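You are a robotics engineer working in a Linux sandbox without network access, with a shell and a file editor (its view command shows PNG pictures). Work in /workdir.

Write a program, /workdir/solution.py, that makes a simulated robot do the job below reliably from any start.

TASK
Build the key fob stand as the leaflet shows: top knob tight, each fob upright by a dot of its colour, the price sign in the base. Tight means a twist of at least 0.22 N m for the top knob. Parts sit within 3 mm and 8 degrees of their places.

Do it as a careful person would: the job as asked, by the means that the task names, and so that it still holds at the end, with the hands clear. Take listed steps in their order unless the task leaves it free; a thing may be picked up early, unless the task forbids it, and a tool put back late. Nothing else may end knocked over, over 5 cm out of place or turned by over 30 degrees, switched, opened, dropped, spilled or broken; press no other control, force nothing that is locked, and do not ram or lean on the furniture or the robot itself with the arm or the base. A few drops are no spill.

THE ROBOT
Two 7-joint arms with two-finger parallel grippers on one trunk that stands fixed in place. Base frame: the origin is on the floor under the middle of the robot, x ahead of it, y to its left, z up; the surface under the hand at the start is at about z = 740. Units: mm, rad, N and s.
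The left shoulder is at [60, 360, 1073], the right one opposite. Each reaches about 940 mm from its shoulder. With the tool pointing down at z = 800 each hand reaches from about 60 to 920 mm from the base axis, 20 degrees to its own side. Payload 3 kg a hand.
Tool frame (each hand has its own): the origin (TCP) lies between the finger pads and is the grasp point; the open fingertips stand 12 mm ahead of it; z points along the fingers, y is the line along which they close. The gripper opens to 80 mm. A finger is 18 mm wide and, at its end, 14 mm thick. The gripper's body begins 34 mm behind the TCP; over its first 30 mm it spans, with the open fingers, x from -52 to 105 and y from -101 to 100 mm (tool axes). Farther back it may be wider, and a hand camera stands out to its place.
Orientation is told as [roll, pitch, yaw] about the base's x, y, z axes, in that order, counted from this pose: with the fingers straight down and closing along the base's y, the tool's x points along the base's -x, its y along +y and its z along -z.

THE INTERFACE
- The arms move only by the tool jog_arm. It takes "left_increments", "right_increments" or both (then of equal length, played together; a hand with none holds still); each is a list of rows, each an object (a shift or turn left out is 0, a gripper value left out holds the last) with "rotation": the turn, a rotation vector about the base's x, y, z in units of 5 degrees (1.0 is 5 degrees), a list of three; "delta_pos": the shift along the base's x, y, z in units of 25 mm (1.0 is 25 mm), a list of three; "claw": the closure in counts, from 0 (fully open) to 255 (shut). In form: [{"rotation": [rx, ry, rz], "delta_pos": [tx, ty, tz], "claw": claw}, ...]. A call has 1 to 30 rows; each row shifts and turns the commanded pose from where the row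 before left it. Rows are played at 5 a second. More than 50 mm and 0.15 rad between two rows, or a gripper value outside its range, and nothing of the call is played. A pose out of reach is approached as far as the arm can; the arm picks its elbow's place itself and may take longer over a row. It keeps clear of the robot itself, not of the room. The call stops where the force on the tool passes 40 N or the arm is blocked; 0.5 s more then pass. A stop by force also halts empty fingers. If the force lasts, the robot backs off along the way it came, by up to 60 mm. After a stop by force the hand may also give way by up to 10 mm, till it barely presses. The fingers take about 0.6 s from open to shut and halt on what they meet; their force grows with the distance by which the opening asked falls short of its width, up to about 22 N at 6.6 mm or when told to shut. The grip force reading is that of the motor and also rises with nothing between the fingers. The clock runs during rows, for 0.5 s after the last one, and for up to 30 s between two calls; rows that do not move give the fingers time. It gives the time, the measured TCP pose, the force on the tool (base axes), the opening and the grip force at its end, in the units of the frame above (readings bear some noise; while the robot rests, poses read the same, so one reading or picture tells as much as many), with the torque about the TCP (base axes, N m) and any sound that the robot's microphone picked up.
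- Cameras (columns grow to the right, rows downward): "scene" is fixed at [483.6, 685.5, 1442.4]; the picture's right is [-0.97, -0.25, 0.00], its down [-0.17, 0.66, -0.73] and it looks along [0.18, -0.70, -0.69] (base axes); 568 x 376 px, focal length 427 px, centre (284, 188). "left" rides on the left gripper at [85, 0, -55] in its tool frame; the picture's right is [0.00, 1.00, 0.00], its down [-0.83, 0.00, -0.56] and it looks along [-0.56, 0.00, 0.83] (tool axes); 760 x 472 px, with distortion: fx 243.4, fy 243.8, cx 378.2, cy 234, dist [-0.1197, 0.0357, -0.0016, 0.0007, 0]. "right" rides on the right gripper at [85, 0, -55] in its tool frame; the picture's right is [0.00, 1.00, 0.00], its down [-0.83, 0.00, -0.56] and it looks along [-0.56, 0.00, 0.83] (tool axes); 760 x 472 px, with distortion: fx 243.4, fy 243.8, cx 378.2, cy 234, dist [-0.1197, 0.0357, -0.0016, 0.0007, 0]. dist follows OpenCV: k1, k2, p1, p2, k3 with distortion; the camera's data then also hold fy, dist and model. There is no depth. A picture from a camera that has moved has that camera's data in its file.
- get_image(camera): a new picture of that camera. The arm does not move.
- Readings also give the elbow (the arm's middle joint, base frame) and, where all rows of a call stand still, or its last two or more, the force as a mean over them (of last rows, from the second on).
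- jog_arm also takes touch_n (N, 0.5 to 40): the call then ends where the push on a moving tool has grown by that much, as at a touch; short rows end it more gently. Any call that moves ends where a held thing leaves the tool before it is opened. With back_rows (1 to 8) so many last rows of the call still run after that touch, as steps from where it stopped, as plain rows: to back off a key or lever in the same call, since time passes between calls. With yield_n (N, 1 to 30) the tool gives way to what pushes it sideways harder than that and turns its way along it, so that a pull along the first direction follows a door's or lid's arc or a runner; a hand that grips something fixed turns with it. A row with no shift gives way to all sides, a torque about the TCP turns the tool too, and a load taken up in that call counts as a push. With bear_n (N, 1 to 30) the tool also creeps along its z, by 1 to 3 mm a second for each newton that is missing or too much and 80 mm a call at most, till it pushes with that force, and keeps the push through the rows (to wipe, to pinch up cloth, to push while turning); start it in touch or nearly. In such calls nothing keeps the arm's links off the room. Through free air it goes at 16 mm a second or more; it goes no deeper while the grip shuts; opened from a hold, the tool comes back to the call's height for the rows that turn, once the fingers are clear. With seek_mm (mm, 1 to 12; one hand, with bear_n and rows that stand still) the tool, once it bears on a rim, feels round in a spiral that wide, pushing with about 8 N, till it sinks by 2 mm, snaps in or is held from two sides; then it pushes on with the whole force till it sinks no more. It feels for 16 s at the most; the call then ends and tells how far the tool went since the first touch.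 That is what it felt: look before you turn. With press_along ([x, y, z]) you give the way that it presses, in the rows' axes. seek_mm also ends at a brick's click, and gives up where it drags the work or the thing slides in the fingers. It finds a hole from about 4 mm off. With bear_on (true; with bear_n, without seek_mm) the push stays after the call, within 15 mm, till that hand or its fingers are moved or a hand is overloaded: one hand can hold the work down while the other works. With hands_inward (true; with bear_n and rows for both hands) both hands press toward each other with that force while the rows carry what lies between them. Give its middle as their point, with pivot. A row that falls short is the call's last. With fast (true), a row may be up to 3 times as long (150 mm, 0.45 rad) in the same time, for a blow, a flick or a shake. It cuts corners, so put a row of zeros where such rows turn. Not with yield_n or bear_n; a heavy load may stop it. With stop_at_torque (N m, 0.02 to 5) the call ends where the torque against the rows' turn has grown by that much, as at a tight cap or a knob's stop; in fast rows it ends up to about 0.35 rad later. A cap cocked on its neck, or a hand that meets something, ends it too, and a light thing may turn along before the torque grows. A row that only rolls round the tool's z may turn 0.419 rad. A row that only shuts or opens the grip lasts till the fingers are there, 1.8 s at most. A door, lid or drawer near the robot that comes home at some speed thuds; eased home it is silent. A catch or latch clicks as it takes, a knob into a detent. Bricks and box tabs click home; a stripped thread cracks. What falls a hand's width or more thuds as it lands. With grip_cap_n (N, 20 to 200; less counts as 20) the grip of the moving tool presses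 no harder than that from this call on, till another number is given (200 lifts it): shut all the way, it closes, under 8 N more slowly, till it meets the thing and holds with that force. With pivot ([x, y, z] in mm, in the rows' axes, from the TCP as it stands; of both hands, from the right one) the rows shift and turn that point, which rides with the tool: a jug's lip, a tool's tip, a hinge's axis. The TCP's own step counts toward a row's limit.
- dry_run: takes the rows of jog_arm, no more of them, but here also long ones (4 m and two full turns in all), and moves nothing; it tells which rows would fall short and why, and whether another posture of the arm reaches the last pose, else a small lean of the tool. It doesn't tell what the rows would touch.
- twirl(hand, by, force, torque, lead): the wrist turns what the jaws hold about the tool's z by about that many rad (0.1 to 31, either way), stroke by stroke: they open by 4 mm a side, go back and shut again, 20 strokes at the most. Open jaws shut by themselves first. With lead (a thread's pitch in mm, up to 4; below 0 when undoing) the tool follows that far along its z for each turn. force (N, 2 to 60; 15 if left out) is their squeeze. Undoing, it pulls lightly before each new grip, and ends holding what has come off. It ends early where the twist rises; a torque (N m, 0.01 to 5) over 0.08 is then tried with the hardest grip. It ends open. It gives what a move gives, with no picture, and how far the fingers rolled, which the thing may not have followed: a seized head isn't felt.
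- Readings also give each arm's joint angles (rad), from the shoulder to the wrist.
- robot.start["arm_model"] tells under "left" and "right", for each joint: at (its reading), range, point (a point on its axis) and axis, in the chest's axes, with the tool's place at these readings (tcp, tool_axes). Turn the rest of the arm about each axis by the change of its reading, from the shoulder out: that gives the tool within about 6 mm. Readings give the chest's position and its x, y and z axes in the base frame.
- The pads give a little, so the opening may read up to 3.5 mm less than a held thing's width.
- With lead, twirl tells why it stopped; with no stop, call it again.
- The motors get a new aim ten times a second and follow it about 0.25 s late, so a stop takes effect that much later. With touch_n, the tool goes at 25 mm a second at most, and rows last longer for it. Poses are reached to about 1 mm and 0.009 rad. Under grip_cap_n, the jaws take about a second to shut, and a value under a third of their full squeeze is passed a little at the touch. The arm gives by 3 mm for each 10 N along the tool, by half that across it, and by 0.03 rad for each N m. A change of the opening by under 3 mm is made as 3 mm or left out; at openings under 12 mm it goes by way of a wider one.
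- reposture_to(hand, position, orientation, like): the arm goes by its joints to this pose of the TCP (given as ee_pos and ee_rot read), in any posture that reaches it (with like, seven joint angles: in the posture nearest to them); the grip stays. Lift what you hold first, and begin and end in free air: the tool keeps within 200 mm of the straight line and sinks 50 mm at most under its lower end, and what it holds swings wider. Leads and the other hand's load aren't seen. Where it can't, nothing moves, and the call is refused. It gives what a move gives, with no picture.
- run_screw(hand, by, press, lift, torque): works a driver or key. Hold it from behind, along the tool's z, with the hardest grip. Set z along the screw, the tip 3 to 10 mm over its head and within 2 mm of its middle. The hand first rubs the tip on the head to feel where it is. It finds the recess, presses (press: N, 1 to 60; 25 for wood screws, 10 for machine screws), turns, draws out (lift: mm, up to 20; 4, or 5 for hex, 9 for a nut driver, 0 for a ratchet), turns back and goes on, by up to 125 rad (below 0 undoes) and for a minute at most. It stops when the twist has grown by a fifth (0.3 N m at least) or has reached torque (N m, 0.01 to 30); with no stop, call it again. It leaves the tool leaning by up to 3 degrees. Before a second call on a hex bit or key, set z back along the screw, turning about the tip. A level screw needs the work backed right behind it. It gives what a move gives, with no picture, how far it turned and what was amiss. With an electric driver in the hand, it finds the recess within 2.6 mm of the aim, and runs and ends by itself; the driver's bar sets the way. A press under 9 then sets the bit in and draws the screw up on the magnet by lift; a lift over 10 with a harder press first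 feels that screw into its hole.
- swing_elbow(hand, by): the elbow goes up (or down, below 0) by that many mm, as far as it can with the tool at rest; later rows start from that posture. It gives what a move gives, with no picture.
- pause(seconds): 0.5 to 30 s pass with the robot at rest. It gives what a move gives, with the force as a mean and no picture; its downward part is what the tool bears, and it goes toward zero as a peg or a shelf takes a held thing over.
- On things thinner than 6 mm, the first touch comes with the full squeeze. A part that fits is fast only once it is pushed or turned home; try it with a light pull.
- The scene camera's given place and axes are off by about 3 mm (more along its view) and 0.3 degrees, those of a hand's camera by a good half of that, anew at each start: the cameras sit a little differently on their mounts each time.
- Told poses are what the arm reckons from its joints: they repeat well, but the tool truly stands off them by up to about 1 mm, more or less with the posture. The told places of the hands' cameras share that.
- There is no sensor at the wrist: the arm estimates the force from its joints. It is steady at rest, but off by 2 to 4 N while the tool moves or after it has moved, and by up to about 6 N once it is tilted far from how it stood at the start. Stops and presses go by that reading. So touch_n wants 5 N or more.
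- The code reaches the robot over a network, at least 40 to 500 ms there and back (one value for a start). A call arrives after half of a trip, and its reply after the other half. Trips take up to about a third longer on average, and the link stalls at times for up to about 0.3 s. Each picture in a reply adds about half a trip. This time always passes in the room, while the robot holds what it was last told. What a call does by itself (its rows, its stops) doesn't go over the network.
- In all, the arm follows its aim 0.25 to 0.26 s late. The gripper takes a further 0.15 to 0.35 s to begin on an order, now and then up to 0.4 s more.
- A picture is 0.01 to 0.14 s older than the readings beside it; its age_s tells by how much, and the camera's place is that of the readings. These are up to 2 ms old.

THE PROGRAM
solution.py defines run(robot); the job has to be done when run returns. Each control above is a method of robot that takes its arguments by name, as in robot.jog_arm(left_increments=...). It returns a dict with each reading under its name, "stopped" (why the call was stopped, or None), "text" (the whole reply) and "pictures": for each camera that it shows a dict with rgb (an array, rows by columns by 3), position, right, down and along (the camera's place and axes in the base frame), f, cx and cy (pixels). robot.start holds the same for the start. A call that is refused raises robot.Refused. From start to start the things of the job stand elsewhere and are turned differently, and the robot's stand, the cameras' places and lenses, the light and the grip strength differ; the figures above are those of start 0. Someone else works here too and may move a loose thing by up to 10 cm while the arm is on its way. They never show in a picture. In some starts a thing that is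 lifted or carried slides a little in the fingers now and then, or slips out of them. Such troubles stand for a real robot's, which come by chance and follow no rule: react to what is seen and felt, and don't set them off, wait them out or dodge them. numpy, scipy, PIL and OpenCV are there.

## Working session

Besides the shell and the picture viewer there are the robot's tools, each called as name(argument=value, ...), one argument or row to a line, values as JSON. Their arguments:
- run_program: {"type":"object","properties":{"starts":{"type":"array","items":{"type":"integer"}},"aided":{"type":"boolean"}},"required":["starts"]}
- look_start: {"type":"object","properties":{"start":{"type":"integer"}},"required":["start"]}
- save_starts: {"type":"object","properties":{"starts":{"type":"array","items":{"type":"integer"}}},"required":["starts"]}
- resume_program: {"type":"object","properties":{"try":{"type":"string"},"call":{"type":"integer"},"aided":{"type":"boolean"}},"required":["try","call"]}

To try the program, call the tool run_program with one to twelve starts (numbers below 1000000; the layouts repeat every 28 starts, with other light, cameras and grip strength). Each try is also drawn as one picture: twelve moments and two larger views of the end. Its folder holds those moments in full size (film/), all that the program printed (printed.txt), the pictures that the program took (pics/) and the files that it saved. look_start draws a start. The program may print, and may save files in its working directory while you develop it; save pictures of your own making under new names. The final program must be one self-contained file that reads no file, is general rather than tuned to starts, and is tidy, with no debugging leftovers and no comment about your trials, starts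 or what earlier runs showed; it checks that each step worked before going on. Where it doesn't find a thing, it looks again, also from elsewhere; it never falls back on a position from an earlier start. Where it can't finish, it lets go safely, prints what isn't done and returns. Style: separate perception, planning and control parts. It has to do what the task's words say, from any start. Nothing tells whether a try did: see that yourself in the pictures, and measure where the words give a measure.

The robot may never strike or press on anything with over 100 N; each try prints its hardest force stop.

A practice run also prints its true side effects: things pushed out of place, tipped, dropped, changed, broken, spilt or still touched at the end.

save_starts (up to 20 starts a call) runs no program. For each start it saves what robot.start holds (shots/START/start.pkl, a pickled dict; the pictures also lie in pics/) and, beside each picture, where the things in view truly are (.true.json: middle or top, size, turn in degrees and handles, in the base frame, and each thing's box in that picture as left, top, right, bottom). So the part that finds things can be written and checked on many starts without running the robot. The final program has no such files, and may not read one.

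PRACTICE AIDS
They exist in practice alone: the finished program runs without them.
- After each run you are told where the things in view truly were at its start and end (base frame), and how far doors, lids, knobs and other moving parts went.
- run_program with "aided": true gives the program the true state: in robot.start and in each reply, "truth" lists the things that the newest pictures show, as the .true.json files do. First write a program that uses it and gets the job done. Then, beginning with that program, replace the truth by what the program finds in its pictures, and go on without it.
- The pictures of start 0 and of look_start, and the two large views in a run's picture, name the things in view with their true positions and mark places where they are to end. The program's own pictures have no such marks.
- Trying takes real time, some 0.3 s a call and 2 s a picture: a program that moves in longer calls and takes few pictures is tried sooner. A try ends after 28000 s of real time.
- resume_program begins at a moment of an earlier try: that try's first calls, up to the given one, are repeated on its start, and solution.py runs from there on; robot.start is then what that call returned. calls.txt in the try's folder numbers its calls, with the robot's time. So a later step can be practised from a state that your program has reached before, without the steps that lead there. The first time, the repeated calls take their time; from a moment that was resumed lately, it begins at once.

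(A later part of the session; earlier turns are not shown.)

run_program(
  starts=[212,213,214,215,216,217,218,219,220,221,222,223],
)

```text
start 212: the program ran to its end; ended at 1008 s after 462 calls; force stops 0; side effects: none; picture: runs/061_start212/film.png
truly, at the start (base frame, mm): stand base middle [724.0, 226.0, 847.0], turned -85.0 degrees; short sleeve middle [547.0, 489.0, 750.0], turned 99.0 degrees; long sleeve middle [563.0, 238.0, 767.0], turned 143.0 degrees; orange sleeve middle [501.0, 554.0, 762.0], turned 150.0 degrees; large tier middle [771.0, 523.0, 755.0], turned -142.0 degrees; small tier middle [816.0, 63.0, 755.0], turned 3.0 degrees; red key fob middle [569.0, 20.0, 778.0], turned -84.0 degrees; blue key fob middle [575.0, -41.0, 778.0], turned -84.0 degrees; red key fob middle [608.0, 24.0, 778.0], turned -84.0 degrees; blue key fob middle [614.0, -37.0, 778.0], turned -84.0 degrees; red key fob middle [648.0, 28.0, 778.0], turned -84.0 degrees; blue key fob middle [654.0, -33.0, 778.0], turned -84.0 degrees; red key fob middle [688.0, 32.0, 778.0], turned -84.0 degrees; blue key fob middle [694.0, -30.0, 778.0], turned -84.0 degrees; green key fob middle [581.0, -103.0, 778.0], turned -84.0 degrees; green key fob middle [621.0, -99.0, 778.0], turned -84.0 degrees
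truly, at the end (base frame, mm): stand base middle [633.0, 254.0, 847.0], turned -159.0 degrees; long sleeve middle [643.0, 227.0, 841.0], turned 72.0 degrees; orange sleeve middle [644.0, 227.0, 920.0], turned 80.0 degrees; large tier middle [643.0, 226.0, 799.0], turned 111.0 degrees; small tier middle [643.0, 227.0, 883.0], turned 20.0 degrees; red key fob middle [714.0, 254.0, 822.0], turned 111.0 degrees; blue key fob middle [675.0, 296.0, 822.0], turned 156.0 degrees; red key fob middle [616.0, 298.0, 822.0], turned 21.0 degrees; blue key fob middle [612.0, 157.0, 822.0], turned 156.0 degrees; red key fob middle [572.0, 199.0, 822.0], turned 111.0 degrees; blue key fob middle [712.0, 194.0, 822.0], turned 65.0 degrees; red key fob middle [670.0, 155.0, 822.0], turned 20.0 degrees; blue key fob middle [574.0, 258.0, 822.0], turned -114.0 degrees; green key fob middle [629.0, 264.0, 906.0], turned -160.0 degrees; green key fob middle [680.0, 240.0, 906.0], turned 110.0 degrees; green key fob middle [606.0, 213.0, 906.0], turned -69.0 degrees
[462] The key fob stand is built.
calls 462 pics 72 sim 1008.3 real 991 heard [36, 56]

start 213: the program ran to its end; ended at 999 s after 491 calls; force stops 0; side effects: none; picture: runs/061_start213/film.png
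truly, at the start (base frame, mm): stand base middle [737.0, 6.0, 847.0], turned 109.0 degrees; short sleeve middle [548.0, -36.0, 750.0], turned 165.0 degrees; long sleeve middle [570.0, 108.0, 767.0], turned -160.0 degrees; orange sleeve middle [616.0, 267.0, 762.0], turned -90.0 degrees; large tier middle [773.0, 289.0, 755.0], turned -23.0 degrees; small tier middle [837.0, -181.0, 755.0], turned 97.0 degrees; red key fob middle [565.0, -188.0, 778.0], turned -87.0 degrees; blue key fob middle [568.0, -250.0, 778.0], turned -87.0 degrees; red key fob middle [605.0, -186.0, 778.0], turned -87.0 degrees; blue key fob middle [608.0, -248.0, 778.0], turned -87.0 degrees; red key fob middle [645.0, -184.0, 778.0], turned -87.0 degrees; blue key fob middle [648.0, -246.0, 778.0], turned -87.0 degrees; red key fob middle [684.0, -182.0, 778.0], turned -87.0 degrees; blue key fob middle [688.0, -244.0, 778.0], turned -87.0 degrees; green key fob middle [571.0, -312.0, 778.0], turned -87.0 degrees; green key fob middle [611.0, -310.0, 778.0], turned -87.0 degrees
truly, at the end (base frame, mm): stand base middle [665.0, 33.0, 847.0], turned -131.0 degrees; long sleeve middle [688.0, 14.0, 841.0], turned -37.0 degrees; orange sleeve middle [687.0, 13.0, 920.0], turned 49.0 degrees; large tier middle [688.0, 13.0, 799.0], turned 139.0 degrees; small tier middle [688.0, 14.0, 883.0], turned -131.0 degrees; red key fob middle [638.0, -44.0, 822.0], turned -41.0 degrees; blue key fob middle [692.0, -63.0, 822.0], turned 4.0 degrees; red key fob middle [745.0, -37.0, 822.0], turned 49.0 degrees; blue key fob middle [683.0, 90.0, 822.0], turned 4.0 degrees; red key fob middle [738.0, 70.0, 822.0], turned -42.0 degrees; blue key fob middle [764.0, 18.0, 822.0], turned -86.0 degrees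; red key fob middle [630.0, 64.0, 822.0], turned 49.0 degrees; blue key fob middle [612.0, 9.0, 822.0], turned 94.0 degrees; green key fob middle [658.0, 40.0, 906.0], turned -132.0 degrees; green key fob middle [662.0, -16.0, 906.0], turned 139.0 degrees; green key fob middle [715.0, 43.0, 906.0], turned -42.0 degrees
[463] holder is not where it was.
[491] The key fob stand is built.
calls 491 pics 79 sim 998.8 real 1014 heard [37, 57]

start 214: the program ran to its end; ended at 1104 s after 492 calls; force stops 0; side effects: none; picture: runs/061_start214/film.png
truly, at the start (base frame, mm): stand base middle [778.0, 102.0, 847.0], turned -88.0 degrees; short sleeve middle [593.0, 161.0, 750.0], turned 170.0 degrees; long sleeve middle [603.0, 53.0, 767.0], turned -55.0 degrees; orange sleeve middle [852.0, 250.0, 762.0], turned 157.0 degrees; large tier middle [807.0, 425.0, 755.0], turned -60.0 degrees; small tier middle [856.0, -76.0, 755.0], turned -84.0 degrees; red key fob middle [619.0, -69.0, 778.0], turned -90.0 degrees; blue key fob middle [619.0, -131.0, 778.0], turned -90.0 degrees; red key fob middle [659.0, -69.0, 778.0], turned -90.0 degrees; blue key fob middle [659.0, -131.0, 778.0], turned -90.0 degrees; red key fob middle [699.0, -69.0, 778.0], turned -90.0 degrees; blue key fob middle [699.0, -131.0, 778.0], turned -90.0 degrees; red key fob middle [739.0, -68.0, 778.0], turned -90.0 degrees; blue key fob middle [739.0, -130.0, 778.0], turned -90.0 degrees; green key fob middle [619.0, -193.0, 778.0], turned -90.0 degrees; green key fob middle [659.0, -193.0, 778.0], turned -90.0 degrees
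truly, at the end (base frame, mm): stand base middle [698.0, 106.0, 847.0], turned 18.0 degrees; long sleeve middle [689.0, 134.0, 841.0], turned 37.0 degrees; orange sleeve middle [689.0, 134.0, 920.0], turned -93.0 degrees; large tier middle [689.0, 134.0, 799.0], turned 18.0 degrees; small tier middle [689.0, 134.0, 883.0], turned 18.0 degrees; red key fob middle [617.0, 111.0, 822.0], turned -72.0 degrees; blue key fob middle [653.0, 67.0, 822.0], turned -27.0 degrees; red key fob middle [712.0, 62.0, 822.0], turned 18.0 degrees; blue key fob middle [757.0, 99.0, 822.0], turned -117.0 degrees; red key fob middle [762.0, 157.0, 822.0], turned 108.0 degrees; blue key fob middle [724.0, 202.0, 822.0], turned -27.0 degrees; red key fob middle [666.0, 206.0, 822.0], turned -162.0 degrees; blue key fob middle [621.0, 169.0, 822.0], turned -118.0 degrees; green key fob middle [700.0, 96.0, 906.0], turned 18.0 degrees; green key fob middle [676.0, 173.0, 906.0], turned -162.0 degrees; green key fob middle [727.0, 146.0, 906.0], turned -73.0 degrees
[492] The key fob stand is built.
calls 492 pics 78 sim 1103.5 real 1114 heard [37, 58]

start 215: the program ran to its end; ended at 1031 s after 478 calls; force stops 0; side effects: none; picture: runs/061_start215/film.png
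truly, at the start (base frame, mm): stand base middle [639.0, -68.0, 847.0], turned -106.0 degrees; short sleeve middle [600.0, -184.0, 750.0], turned -147.0 degrees; long sleeve middle [603.0, 133.0, 767.0], turned -50.0 degrees; orange sleeve middle [591.0, 208.0, 762.0], turned 178.0 degrees; large tier middle [798.0, 200.0, 755.0], turned 99.0 degrees; small tier middle [761.0, -454.0, 755.0], turned 56.0 degrees; red key fob middle [500.0, -224.0, 778.0], turned -103.0 degrees; blue key fob middle [487.0, -284.0, 778.0], turned -103.0 degrees; red key fob middle [539.0, -233.0, 778.0], turned -103.0 degrees; blue key fob middle [526.0, -293.0, 778.0], turned -103.0 degrees; red key fob middle [578.0, -242.0, 778.0], turned -103.0 degrees; blue key fob middle [565.0, -302.0, 778.0], turned -103.0 degrees; red key fob middle [617.0, -251.0, 778.0], turned -103.0 degrees; blue key fob middle [604.0, -311.0, 778.0], turned -103.0 degrees; green key fob middle [473.0, -345.0, 778.0], turned -103.0 degrees; green key fob middle [512.0, -354.0, 778.0], turned -103.0 degrees
truly, at the end (base frame, mm): stand base middle [685.0, -80.0, 847.0], turned 44.0 degrees; long sleeve middle [665.0, -59.0, 841.0], turned 99.0 degrees; orange sleeve middle [665.0, -58.0, 920.0], turned -37.0 degrees; large tier middle [665.0, -58.0, 799.0], turned -136.0 degrees; small tier middle [665.0, -59.0, 883.0], turned -136.0 degrees; red key fob middle [610.0, -111.0, 822.0], turned -46.0 degrees; blue key fob middle [664.0, -135.0, 822.0], turned -1.0 degrees; red key fob middle [719.0, -5.0, 822.0], turned -46.0 degrees; blue key fob middle [741.0, -60.0, 822.0], turned -91.0 degrees; red key fob middle [718.0, -113.0, 822.0], turned 44.0 degrees; blue key fob middle [666.0, 18.0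, 822.0], turned -1.0 degrees; red key fob middle [612.0, -4.0, 822.0], turned 44.0 degrees; blue key fob middle [588.0, -57.0, 822.0], turned 89.0 degrees; green key fob middle [692.0, -88.0, 906.0], turned 43.0 degrees; green key fob middle [693.0, -30.0, 906.0], turned 134.0 degrees; green key fob middle [637.0, -30.0, 906.0], turned 44.0 degrees
[478] The key fob stand is built.
calls 478 pics 74 sim 1031.2 real 1011 heard [37, 59]

start 216: the program ran to its end; ended at 1133 s after 483 calls; force stops 0; side effects: none; picture: runs/061_start216/film.png
truly, at the start (base frame, mm): stand base middle [700.0, 8.0, 847.0], turned -84.0 degrees; short sleeve middle [633.0, -124.0, 750.0], turned 98.0 degrees; long sleeve middle [730.0, -127.0, 767.0], turned 153.0 degrees; orange sleeve middle [643.0, 173.0, 762.0], turned -126.0 degrees; large tier middle [810.0, 239.0, 755.0], turned 178.0 degrees; small tier middle [843.0, -168.0, 755.0], turned 77.0 degrees; red key fob middle [605.0, -199.0, 778.0], turned -87.0 degrees; blue key fob middle [608.0, -261.0, 778.0], turned -87.0 degrees; red key fob middle [645.0, -197.0, 778.0], turned -87.0 degrees; blue key fob middle [647.0, -259.0, 778.0], turned -87.0 degrees; red key fob middle [685.0, -195.0, 778.0], turned -87.0 degrees; blue key fob middle [687.0, -257.0, 778.0], turned -87.0 degrees; red key fob middle [725.0, -193.0, 778.0], turned -87.0 degrees; blue key fob middle [727.0, -255.0, 778.0], turned -87.0 degrees; green key fob middle [610.0, -323.0, 778.0], turned -87.0 degrees; green key fob middle [650.0, -321.0, 778.0], turned -87.0 degrees
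truly, at the end (base frame, mm): stand base middle [678.0, 8.0, 847.0], turned -101.0 degrees; long sleeve middle [708.0, 2.0, 841.0], turned 143.0 degrees; orange sleeve middle [707.0, 2.0, 920.0], turned -138.0 degrees; large tier middle [708.0, 3.0, 799.0], turned 169.0 degrees; small tier middle [707.0, 2.0, 883.0], turned 79.0 degrees; red key fob middle [723.0, 77.0, 822.0], turned 169.0 degrees; blue key fob middle [750.0, -61.0, 822.0], turned 34.0 degrees; red key fob middle [693.0, -72.0, 822.0], turned 169.0 degrees; blue key fob middle [771.0, 45.0, 822.0], turned -56.0 degrees; red key fob middle [633.0, 18.0, 822.0], turned -102.0 degrees; blue key fob middle [644.0, -39.0, 822.0], turned 124.0 degrees; red key fob middle [782.0, -12.0, 822.0], turned -101.0 degrees; blue key fob middle [666.0, 66.0, 822.0], turned 33.0 degrees; green key fob middle [668.0, 10.0, 906.0], turned -101.0 degrees; green key fob middle [715.0, 42.0, 906.0], turned -11.0 degrees; green key fob middle [747.0, -6.0, 906.0], turned -102.0 degrees
[483] The key fob stand is built.
calls 483 pics 76 sim 1132.5 real 1087 heard [37, 61]

start 217: the program ran to its end; ended at 1140 s after 527 calls; force stops 1, the hardest at 40 N; side effects: none; picture: runs/061_start217/film.png
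truly, at the start (base frame, mm): stand base middle [791.0, -99.0, 847.0], turned -96.0 degrees; short sleeve middle [639.0, -4.0, 750.0], turned 144.0 degrees; long sleeve middle [724.0, 86.0, 767.0], turned 41.0 degrees; orange sleeve middle [879.0, 16.0, 762.0], turned 51.0 degrees; large tier middle [909.0, 208.0, 755.0], turned -31.0 degrees; small tier middle [865.0, -258.0, 755.0], turned -100.0 degrees; red key fob middle [629.0, -256.0, 778.0], turned -96.0 degrees; blue key fob middle [622.0, -317.0, 778.0], turned -96.0 degrees; red key fob middle [669.0, -260.0, 778.0], turned -96.0 degrees; blue key fob middle [662.0, -321.0, 778.0], turned -96.0 degrees; red key fob middle [708.0, -264.0, 778.0], turned -96.0 degrees; blue key fob middle [702.0, -326.0, 778.0], turned -96.0 degrees; red key fob middle [748.0, -268.0, 778.0], turned -96.0 degrees; blue key fob middle [742.0, -330.0, 778.0], turned -96.0 degrees; green key fob middle [616.0, -379.0, 778.0], turned -96.0 degrees; green key fob middle [656.0, -383.0, 778.0], turned -96.0 degrees
truly, at the end (base frame, mm): stand base middle [714.0, 47.0, 847.0], turned -96.0 degrees; long sleeve middle [743.0, 44.0, 841.0], turned 53.0 degrees; orange sleeve middle [744.0, 43.0, 920.0], turned 106.0 degrees; large tier middle [744.0, 44.0, 799.0], turned -6.0 degrees; small tier middle [744.0, 44.0, 883.0], turned -96.0 degrees; red key fob middle [752.0, 120.0, 822.0], turned 174.0 degrees; blue key fob middle [792.0, -15.0, 822.0], turned 39.0 degrees; red key fob middle [735.0, -31.0, 822.0], turned 175.0 degrees; blue key fob middle [685.0, -4.0, 822.0], turned 129.0 degrees; red key fob middle [668.0, 52.0, 822.0], turned 84.0 degrees; blue key fob middle [696.0, 103.0, 822.0], turned 39.0 degrees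; red key fob middle [820.0, 36.0, 822.0], turned -97.0 degrees; blue key fob middle [803.0, 92.0, 822.0], turned -51.0 degrees; green key fob middle [747.0, 84.0, 906.0], turned 174.0 degrees; green key fob middle [783.0, 40.0, 906.0], turned -96.0 degrees; green key fob middle [739.0, 4.0, 906.0], turned 174.0 degrees
[499] holder is not where it was.
[527] The key fob stand is built.
calls 527 pics 85 sim 1139.9 real 1202 heard [38, 77]

start 218: the program ran to its end; ended at 1006 s after 472 calls; force stops 0; side effects: none; picture: runs/061_start218/film.png
truly, at the start (base frame, mm): stand base middle [669.0, 203.0, 847.0], turned -77.0 degrees; short sleeve middle [571.0, 296.0, 750.0], turned -155.0 degrees; long sleeve middle [532.0, 117.0, 767.0], turned -107.0 degrees; orange sleeve middle [821.0, 214.0, 762.0], turned -22.0 degrees; large tier middle [625.0, 486.0, 755.0], turned -65.0 degrees; small tier middle [792.0, 80.0, 755.0], turned 101.0 degrees; red key fob middle [568.0, 1.0, 778.0], turned -77.0 degrees; blue key fob middle [583.0, -59.0, 778.0], turned -77.0 degrees; red key fob middle [607.0, 11.0, 778.0], turned -77.0 degrees; blue key fob middle [621.0, -50.0, 778.0], turned -77.0 degrees; red key fob middle [646.0, 20.0, 778.0], turned -77.0 degrees; blue key fob middle [660.0, -40.0, 778.0], turned -77.0 degrees; red key fob middle [685.0, 29.0, 778.0], turned -77.0 degrees; blue key fob middle [699.0, -31.0, 778.0], turned -77.0 degrees; green key fob middle [597.0, -119.0, 778.0], turned -77.0 degrees; green key fob middle [636.0, -110.0, 778.0], turned -77.0 degrees
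truly, at the end (base frame, mm): stand base middle [564.0, 286.0, 847.0], turned -76.0 degrees; long sleeve middle [593.0, 293.0, 841.0], turned -105.0 degrees; orange sleeve middle [593.0, 293.0, 920.0], turned -23.0 degrees; large tier middle [593.0, 293.0, 799.0], turned -76.0 degrees; small tier middle [593.0, 293.0, 883.0], turned 104.0 degrees; red key fob middle [574.0, 367.0, 822.0], turned -166.0 degrees; blue key fob middle [632.0, 358.0, 822.0], turned 149.0 degrees; red key fob middle [667.0, 311.0, 822.0], turned -76.0 degrees; blue key fob middle [658.0, 254.0, 822.0], turned -121.0 degrees; red key fob middle [612.0, 219.0, 822.0], turned -166.0 degrees; blue key fob middle [554.0, 228.0, 822.0], turned 149.0 degrees; red key fob middle [519.0, 275.0, 822.0], turned -76.0 degrees; blue key fob middle [528.0, 332.0, 822.0], turned -121.0 degrees; green key fob middle [583.0, 333.0, 906.0], turned -166.0 degrees; green key fob middle [632.0, 303.0, 906.0], turned 103.0 degrees; green key fob middle [553.0, 284.0, 906.0], turned 105.0 degrees
[472] The key fob stand is built.
calls 472 pics 73 sim 1005.8 real 972 heard [37, 56]

start 219: the program ran to its end; ended at 2408 s after 967 calls; force stops 0; side effects: none; picture: runs/061_start219/film.png
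truly, at the start (base frame, mm): stand base middle [660.0, 15.0, 847.0], turned -111.0 degrees; short sleeve middle [631.0, 306.0, 750.0], turned 103.0 degrees; long sleeve middle [513.0, 163.0, 767.0], turned -58.0 degrees; orange sleeve middle [625.0, 214.0, 762.0], turned 21.0 degrees; large tier middle [818.0, 231.0, 755.0], turned 8.0 degrees; small tier middle [756.0, -256.0, 755.0], turned 163.0 degrees; red key fob middle [487.0, -81.0, 778.0], turned -105.0 degrees; blue key fob middle [472.0, -141.0, 778.0], turned -105.0 degrees; red key fob middle [526.0, -91.0, 778.0], turned -105.0 degrees; blue key fob middle [510.0, -151.0, 778.0], turned -105.0 degrees; red key fob middle [565.0, -101.0, 778.0], turned -105.0 degrees; blue key fob middle [549.0, -161.0, 778.0], turned -105.0 degrees; red key fob middle [603.0, -112.0, 778.0], turned -105.0 degrees; blue key fob middle [588.0, -172.0, 778.0], turned -105.0 degrees; green key fob middle [456.0, -201.0, 778.0], turned -105.0 degrees; green key fob middle [494.0, -211.0, 778.0], turned -105.0 degrees
truly, at the end (base frame, mm): stand base middle [694.0, 334.0, 847.0], turned 177.0 degrees; long sleeve middle [693.0, 303.0, 841.0], turned -135.0 degrees; orange sleeve middle [693.0, 304.0, 920.0], turned -57.0 degrees; large tier middle [693.0, 304.0, 799.0], turned -92.0 degrees; small tier middle [693.0, 304.0, 883.0], turned 87.0 degrees; red key fob middle [620.0, 325.0, 803.0], turned 21.0 degrees; blue key fob middle [749.0, 356.0, 822.0], turned 133.0 degrees; red key fob middle [769.0, 300.0, 822.0], turned -92.0 degrees; blue key fob middle [745.0, 248.0, 822.0], turned -137.0 degrees; red key fob middle [696.0, 380.0, 822.0], turned 178.0 degrees; blue key fob middle [640.0, 360.0, 822.0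], turned 43.0 degrees; red key fob middle [689.0, 228.0, 822.0], turned 178.0 degrees; blue key fob middle [637.0, 252.0, 822.0], turned -47.0 degrees; green key fob middle [695.0, 344.0, 906.0], turned 177.0 degrees; green key fob middle [653.0, 305.0, 906.0], turned -93.0 degrees; green key fob middle [691.0, 264.0, 906.0], turned 177.0 degrees
[517] green fob has slipped from the fingers.
[568] green fob has slipped from the fingers.
[622] Trying again, as no arm can take the green fob to its place.
[647] Trying again, as no arm can take the green fob to its place.
[668] Trying again, as no arm can take the green fob to its place.
[689] Trying again, as no arm can take the green fob to its place.
[715] Trying again, as no arm can take the green fob to its place.
[739] Trying again, as no arm can take the green fob to its place.
[764] Trying again, as no arm can take the green fob to its place.
[788] Trying again, as no arm can take the green fob to its place.
[814] Trying again, as no arm can take the green fob to its place.
[838] Trying again, as no arm can take the green fob to its place.
[864] Trying again, as no arm can take the green fob to its place.
[888] Trying again, as no arm can take the green fob to its place.
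[913] Trying again, as no arm can take the green fob to its place.
[938] Trying again, as no arm can take the green fob to its place.
[964] Trying again, as no arm can take the green fob to its place.
[964] Stopped, as the work does not get on.
[967] Not done: green fob not in place.
calls 967 pics 185 sim 2407.5 real 2430 heard [37, 57, 517]

start 220: the program ran to its end; ended at 1080 s after 495 calls; force stops 0; side effects: none; picture: runs/061_start220/film.png
truly, at the start (base frame, mm): stand base middle [777.0, 188.0, 847.0], turned -87.0 degrees; short sleeve middle [625.0, 301.0, 750.0], turned -37.0 degrees; long sleeve middle [828.0, 301.0, 767.0], turned -92.0 degrees; orange sleeve middle [612.0, 228.0, 762.0], turned 55.0 degrees; large tier middle [791.0, 461.0, 755.0], turned -62.0 degrees; small tier middle [875.0, 33.0, 755.0], turned -76.0 degrees; red key fob middle [651.0, 5.0, 778.0], turned -86.0 degrees; blue key fob middle [655.0, -57.0, 778.0], turned -86.0 degrees; red key fob middle [691.0, 8.0, 778.0], turned -86.0 degrees; blue key fob middle [695.0, -54.0, 778.0], turned -86.0 degrees; red key fob middle [731.0, 11.0, 778.0], turned -86.0 degrees; blue key fob middle [735.0, -51.0, 778.0], turned -86.0 degrees; red key fob middle [771.0, 13.0, 778.0], turned -86.0 degrees; blue key fob middle [775.0, -49.0, 778.0], turned -86.0 degrees; green key fob middle [659.0, -118.0, 778.0], turned -86.0 degrees; green key fob middle [699.0, -116.0, 778.0], turned -86.0 degrees
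truly, at the end (base frame, mm): stand base middle [722.0, 182.0, 847.0], turned 4.0 degrees; long sleeve middle [719.0, 212.0, 841.0], turned 3.0 degrees; orange sleeve middle [719.0, 211.0, 920.0], turned 149.0 degrees; large tier middle [720.0, 212.0, 799.0], turned 4.0 degrees; small tier middle [720.0, 212.0, 883.0], turned 94.0 degrees; red key fob middle [644.0, 206.0, 822.0], turned -85.0 degrees; blue key fob middle [669.0, 155.0, 822.0], turned -40.0 degrees; red key fob middle [725.0, 136.0, 822.0], turned 4.0 degrees; blue key fob middle [769.0, 270.0, 822.0], turned 139.0 degrees; red key fob middle [795.0, 218.0, 822.0], turned 94.0 degrees; blue key fob middle [777.0, 162.0, 822.0], turned 49.0 degrees; red key fob middle [714.0, 288.0, 822.0], turned -175.0 degrees; blue key fob middle [661.0, 261.0, 822.0], turned -131.0 degrees; green key fob middle [759.0, 215.0, 906.0], turned 94.0 degrees; green key fob middle [717.0, 252.0, 906.0], turned -175.0 degrees; green key fob middle [722.0, 172.0, 906.0], turned 4.0 degrees
[495] The key fob stand is built.
calls 495 pics 80 sim 1079.6 real 1108 heard [36, 56]

start 221: the program ran to its end; ended at 1036 s after 467 calls; force stops 0; side effects: none; picture: runs/061_start221/film.png
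truly, at the start (base frame, mm): stand base middle [712.0, 231.0, 847.0], turned -85.0 degrees; short sleeve middle [591.0, 75.0, 750.0], turned 131.0 degrees; long sleeve middle [481.0, 492.0, 767.0], turned -134.0 degrees; orange sleeve middle [543.0, 253.0, 762.0], turned -167.0 degrees; large tier middle [765.0, 480.0, 755.0], turned 76.0 degrees; small tier middle [793.0, 11.0, 755.0], turned -46.0 degrees; red key fob middle [561.0, -50.0, 778.0], turned -83.0 degrees; blue key fob middle [569.0, -112.0, 778.0], turned -83.0 degrees; red key fob middle [601.0, -45.0, 778.0], turned -83.0 degrees; blue key fob middle [608.0, -107.0, 778.0], turned -83.0 degrees; red key fob middle [640.0, -40.0, 778.0], turned -83.0 degrees; blue key fob middle [648.0, -102.0, 778.0], turned -83.0 degrees; red key fob middle [680.0, -35.0, 778.0], turned -83.0 degrees; blue key fob middle [688.0, -97.0, 778.0], turned -83.0 degrees; green key fob middle [577.0, -173.0, 778.0], turned -83.0 degrees; green key fob middle [616.0, -168.0, 778.0], turned -83.0 degrees
truly, at the end (base frame, mm): stand base middle [647.0, 134.0, 847.0], turned 34.0 degrees; long sleeve middle [631.0, 159.0, 841.0], turned -12.0 degrees; orange sleeve middle [631.0, 159.0, 920.0], turned -43.0 degrees; large tier middle [630.0, 159.0, 799.0], turned -148.0 degrees; small tier middle [630.0, 159.0, 883.0], turned 35.0 degrees; red key fob middle [566.0, 119.0, 822.0], turned -58.0 degrees; blue key fob middle [612.0, 85.0, 822.0], turned -13.0 degrees; red key fob middle [670.0, 94.0, 822.0], turned -148.0 degrees; blue key fob middle [648.0, 233.0, 822.0], turned -13.0 degrees; red key fob middle [590.0, 224.0, 822.0], turned 32.0 degrees; blue key fob middle [556.0, 177.0, 822.0], turned -103.0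 degrees; red key fob middle [695.0, 199.0, 822.0], turned 122.0 degrees; blue key fob middle [704.0, 142.0, 822.0], turned -104.0 degrees; green key fob middle [597.0, 136.0, 906.0], turned -55.0 degrees; green key fob middle [663.0, 182.0, 906.0], turned 125.0 degrees; green key fob middle [653.0, 126.0, 906.0], turned 35.0 degrees
[467] The key fob stand is built.
calls 467 pics 74 sim 1035.8 real 1038 heard [36, 56]

start 222: the program ran to its end; ended at 1374 s after 602 calls; force stops 0; side effects: none; picture: runs/061_start222/film.png
truly, at the start (base frame, mm): stand base middle [783.0, -149.0, 847.0], turned -107.0 degrees; short sleeve middle [625.0, -117.0, 750.0], turned 84.0 degrees; long sleeve middle [612.0, -207.0, 767.0], turned 72.0 degrees; orange sleeve middle [716.0, 71.0, 762.0], turned 57.0 degrees; large tier middle [882.0, 98.0, 755.0], turned 75.0 degrees; small tier middle [806.0, -350.0, 755.0], turned -80.0 degrees; red key fob middle [586.0, -316.0, 778.0], turned -103.0 degrees; blue key fob middle [572.0, -376.0, 778.0], turned -103.0 degrees; red key fob middle [625.0, -325.0, 778.0], turned -103.0 degrees; blue key fob middle [612.0, -385.0, 778.0], turned -103.0 degrees; red key fob middle [664.0, -333.0, 778.0], turned -103.0 degrees; blue key fob middle [651.0, -394.0, 778.0], turned -103.0 degrees; red key fob middle [703.0, -342.0, 778.0], turned -103.0 degrees; blue key fob middle [690.0, -403.0, 778.0], turned -103.0 degrees; green key fob middle [559.0, -437.0, 778.0], turned -103.0 degrees; green key fob middle [598.0, -446.0, 778.0], turned -103.0 degrees
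truly, at the end (base frame, mm): stand base middle [727.0, -62.0, 847.0], turned -138.0 degrees; long sleeve middle [748.0, -83.0, 841.0], turned 38.0 degrees; orange sleeve middle [747.0, -83.0, 920.0], turned 25.0 degrees; large tier middle [748.0, -84.0, 799.0], turned 42.0 degrees; small tier middle [747.0, -84.0, 883.0], turned -138.0 degrees; red key fob middle [692.0, -136.0, 822.0], turned -48.0 degrees; blue key fob middle [750.0, -8.0, 822.0], turned 177.0 degrees; red key fob middle [696.0, -28.0, 822.0], turned 42.0 degrees; blue key fob middle [744.0, -160.0, 822.0], turned 178.0 degrees; red key fob middle [803.0, -32.0, 822.0], turned -48.0 degrees; blue key fob middle [823.0, -87.0, 822.0], turned -93.0 degrees; red key fob middle [799.0, -140.0, 822.0], turned -138.0 degrees; blue key fob middle [672.0, -81.0, 822.0], turned 87.0 degrees; green key fob middle [717.0, -111.0, 906.0], turned -48.0 degrees; green key fob middle [721.0, -54.0, 906.0], turned 42.0 degrees; green key fob middle [777.0, -58.0, 906.0], turned 132.0 degrees
[448] green fob has slipped from the fingers.
[602] The key fob stand is built.
calls 602 pics 92 sim 1374.3 real 1338 heard [38, 76]

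start 223: the program ran to its end; ended at 1177 s after 485 calls; force stops 0; side effects: none; picture: runs/061_start223/film.png
truly, at the start (base frame, mm): stand base middle [690.0, -60.0, 847.0], turned -82.0 degrees; short sleeve middle [598.0, 263.0, 750.0], turned 107.0 degrees; long sleeve middle [581.0, -181.0, 767.0], turned -87.0 degrees; orange sleeve middle [604.0, 133.0, 762.0], turned 128.0 degrees; large tier middle [802.0, 217.0, 755.0], turned -67.0 degrees; small tier middle [759.0, -264.0, 755.0], turned -113.0 degrees; red key fob middle [526.0, -236.0, 778.0], turned -101.0 degrees; blue key fob middle [515.0, -297.0, 778.0], turned -101.0 degrees; red key fob middle [566.0, -244.0, 778.0], turned -101.0 degrees; blue key fob middle [554.0, -305.0, 778.0], turned -101.0 degrees; red key fob middle [605.0, -251.0, 778.0], turned -101.0 degrees; blue key fob middle [594.0, -312.0, 778.0], turned -101.0 degrees; red key fob middle [644.0, -258.0, 778.0], turned -101.0 degrees; blue key fob middle [633.0, -319.0, 778.0], turned -101.0 degrees; green key fob middle [504.0, -358.0, 778.0], turned -101.0 degrees; green key fob middle [543.0, -365.0, 778.0], turned -101.0 degrees
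truly, at the end (base frame, mm): stand base middle [692.0, -46.0, 847.0], turned -113.0 degrees; long sleeve middle [720.0, -57.0, 841.0], turned -128.0 degrees; orange sleeve middle [720.0, -58.0, 920.0], turned 90.0 degrees; large tier middle [720.0, -57.0, 799.0], turned -114.0 degrees; small tier middle [719.0, -57.0, 883.0], turned -114.0 degrees; red key fob middle [751.0, 12.0, 822.0], turned 157.0 degrees; blue key fob middle [746.0, -129.0, 822.0], turned 21.0 degrees; red key fob middle [650.0, -27.0, 822.0], turned -114.0 degrees; blue key fob middle [791.0, -30.0, 822.0], turned -68.0 degrees; red key fob middle [689.0, -127.0, 822.0], turned 156.0 degrees; blue key fob middle [648.0, -84.0, 822.0], turned 111.0 degrees; red key fob middle [789.0, -88.0, 822.0], turned -114.0 degrees; blue key fob middle [693.0, 14.0, 822.0], turned 21.0 degrees; green key fob middle [756.0, -73.0, 906.0], turned 66.0 degrees; green key fob middle [682.0, -42.0, 906.0], turned 66.0 degrees; green key fob middle [735.0, -21.0, 906.0], turned -24.0 degrees
[485] The key fob stand is built.
calls 485 pics 76 sim 1176.6 real 1176 heard [37, 56]
```

```bash
cd /workdir && cp -r src src_061 && W=190 dev/lg 061_start219 505 625
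```

```text
505 fit sits green fob pic 69 [661.9 33.9 870.1 0.2 -0.2 -91.5] d [-0.05 0.5 -0.8 -0.17 -0.24 0.68] sup 0.88 pres 0.99
508 rep r 0 [389.8 -540.1 1080.] [-0.3 -0.1 0.2] F [-0.1 -1.2 0.9] Tz -0.09 w 41.9 
510 = choose -> T(left green fob c3.4 pick[571.2 -231.9 781.4 0.3 -22.1 -14.9] place[703.4 71.9 909.7 0. -22. 177.8] drop0)
512 fit refine rack pic 70 [530.3 -156.7 739.7 0. 0. -14.7] d [1.06 -0.27 1.11 0.02 0.01 0.09] sup 0.85 pres 0.92
512 fit refine green fob pic 70 [573. -232.1 743.3 0 0. -14.7] d [0.53 -0.14 -0.39 -0.01 0.01 -0.01] sup 0.79 pres 0.98
514 = feel [573. -232.1 782.3 0. -22. -14.7] -> 0.58
517 jog l 30 [827.5 -25.5 898.8] [0.9 -21.2 -17.9] F [1.7 -0.4 -1.3] Tz 0.31 w 17.0 STOP 15  the held thing left the tool; the commanded pose is now the measured one thud 
517 PRINT Trying again, as the green fob has slipped from the fingers.
517 > find green fob
527 search green fob pic 72 2 True [826.9 74.1 743.5] z [0.31, 0.95, 0.0] xz -1.00 None
540 search green fob pic 75 3 True [827.9 74.1 743.5] z [0.35, 0.94, 0.0] xz 1.00 None
540 = choose -> None
540 = choose -> None
540 = stand_goal green fob -> [694. 302.9 740. 0. 0. -92.3]
541 > shift_stand left H([-0.7 -0.7 219.] z[0. 0. -1.] w36+14) [694. 302.9 740. 0. 0. -92.3]
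544 fit refine base pic 76 [663.8 73.2 739. -0.1 0.2 -92.] d [-0.28 0.24 0.07 0.21 0.1 0.29] sup 0.79 pres 0.98
546 = feel [663.1 73.9 958. 0. 0. -70.1] -> 0.64
550 = feel [692.8 305.7 955.4 -0.1 -0.1 -70.3] -> 3.60
555 fit refine base pic 77 [693.6 304. 739.3 0 0 -92.4] d [-0.81 -1.28 -0.66 -0.01 0.02 -0.11] sup 0.83 pres 0.90
555 = choose -> None
557 = choose -> T(left green fob c42.4 pick[827.9 74.1 754.4 0. -15. -20.3] place[530. 60. 754.4 0. -15. -130.] drop0)H([10.9 0 34.] z[-1. 0.3 0.] w68+14 shallow) relay
560 fit refine green fob pic 78 [816.4 42.3 743.5 -127.2 -90. 17.7] d [0.26 0.12 0 0 0. 0.86] sup 0.68 pres 0.96
562 jog l 19 {t6.0} [827.7 74. 754.2] [0.1 -14.9 -19.5] F [0.1 1.9 0.6] Tz -0.11 w 79.5 STOP 19  touch
564 jog l 4 {t6.0} [828. 74. 754.3] [0.1 -14.9 -19.5] F [2.6 1.8 0.6] Tz 0.04 w 79.5 STOP 4  touch
564 = feel [827.7 74.4 751.4 0 -15. -19.5] -> 2.88
568 jog l 19 [739.3 68.8 769.3] [0.9 -8.9 -60.4] F [1.3 -1.8 -0.9] Tz 0.16 w 16.5 STOP 8  the held thing left the tool; the commanded pose is now the measured one 
568 PRINT Trying again, as the green fob has slipped from the fingers.
568 > find green fob
575 search green fob pic 80 2 True [757.7 78.4 743.5] z [0.79, 0.61, -0.0] xz 1.00 None
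584 search green fob pic 83 3 True [757.6 78.7 743.5] z [0.79, 0.61, -0.0] xz -1.00 None
584 = choose -> None
586 = choose -> T(left green fob c37.6 pick[754.4 76.2 754.4 0 15. -142.4] place[530.7 56.1 754.4 0. 15. -80.] drop0)H([-10.9 0. 30.] z[1. 0 0.3] w28+14 shallow) relay
590 fit refine green fob pic 84 [731. 58.4 743.5 -37.4 90. 0.] d [0.38 0.5 0 0. 0. -0.18] sup 0.75 pres 0.97
592 = feel [754.9 76.7 751.4 0 15. -142.6] -> 2.88
599 jog l 13 {t6.0} [531. 55.9 754.5] [-0.1 15.2 -79.9] F [3. -0.8 -1.2] Tz 0.19 w 26.9 STOP 13  touch
601 jog l 4 {t6.0} [531. 56.2 754.2] [-0.1 15.2 -79.9] F [3.6 0.2 -0.1] Tz 0.26 w 26.9 STOP 4  touch
601 = feel [530.7 56.2 750.9 0. 15.2 -80.] -> 3.28
603 = choose -> None
603 = choose -> None
603 = stand_goal green fob -> None
605 = choose -> T(left sign c12.2 pick[664.2 -254.2 778. 0. -27. -15.3] place[698.6 421.9 785.3 0. -27. -92.4] drop0)
608 fit refine holder pic 85 [665.2 -254.4 739.6 0 -0.1 164.8] d [0.99 -0.15 -0.39 0.05 0.11 0.07] sup 0.86 pres 0.85
608 fit refine sign pic 85 [665.6 -254.5 743.5 0 -0.1 165.] d [0.37 -0.1 -0.12 -0.01 0. 0.23] sup 0.86 pres 0.96
610 = feel [665.6 -254.5 777.5 0. -27. -15.] -> -0.40
615 fit refine base pic 86 [692.7 303.5 739.3 0 0.1 -92.6] d [-0.96 -0.44 -0.01 0.05 0.01 -0.2] sup 0.81 pres 0.91
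615 fit grip_seen sign pic 86 [698.4 421.9 775. 0.2 -0.5 88.] d [0.35 -0.41 -4.2 -0.05 -0.14 0.1] sup 0.78 pres 
615 fit grip_seen sign pic 86 [698.4 422. 775.1 0.2 -0.7 88.1] d [0.47 -0.45 -4.09 -0.1 -0.34 0.26] sup 0.83 pres 
617 jog l 9 {t6.0} [698.7 421.5 789.5] [0. -27.2 -92.7] F [2.1 1.2 -2.1] Tz 0.28 w 49.1 STOP 9  touch
619 jog l 2 {t6.0} [698.8 421.2 789.7] [0. -27.2 -92.6] F [2.7 1. -1.4] Tz 0.20 w 49.1 STOP 2  touch
619 = feel [698.3 421.6 786.2 0.1 -27.2 -92.8] -> 3.52
622 fit sits sign pic 87 [698.1 421.4 749.1 0.3 0.2 86.2] d [0.05 0.05 -2.31 -0.15 0.32 -1.19] sup 0.65 pres 1.00
622 = choose -> None
622 = choose -> None
622 = stand_goal green fob -> None
622 PRINT Trying again, as no arm can take the green fob to its place.
622 > find base
625 rep l 0 [389.8 539.9 1080.1] [-0.1 0.2 -0.2] F [2.7 2. -0.4] Tz 0.13 w 64.2 
```

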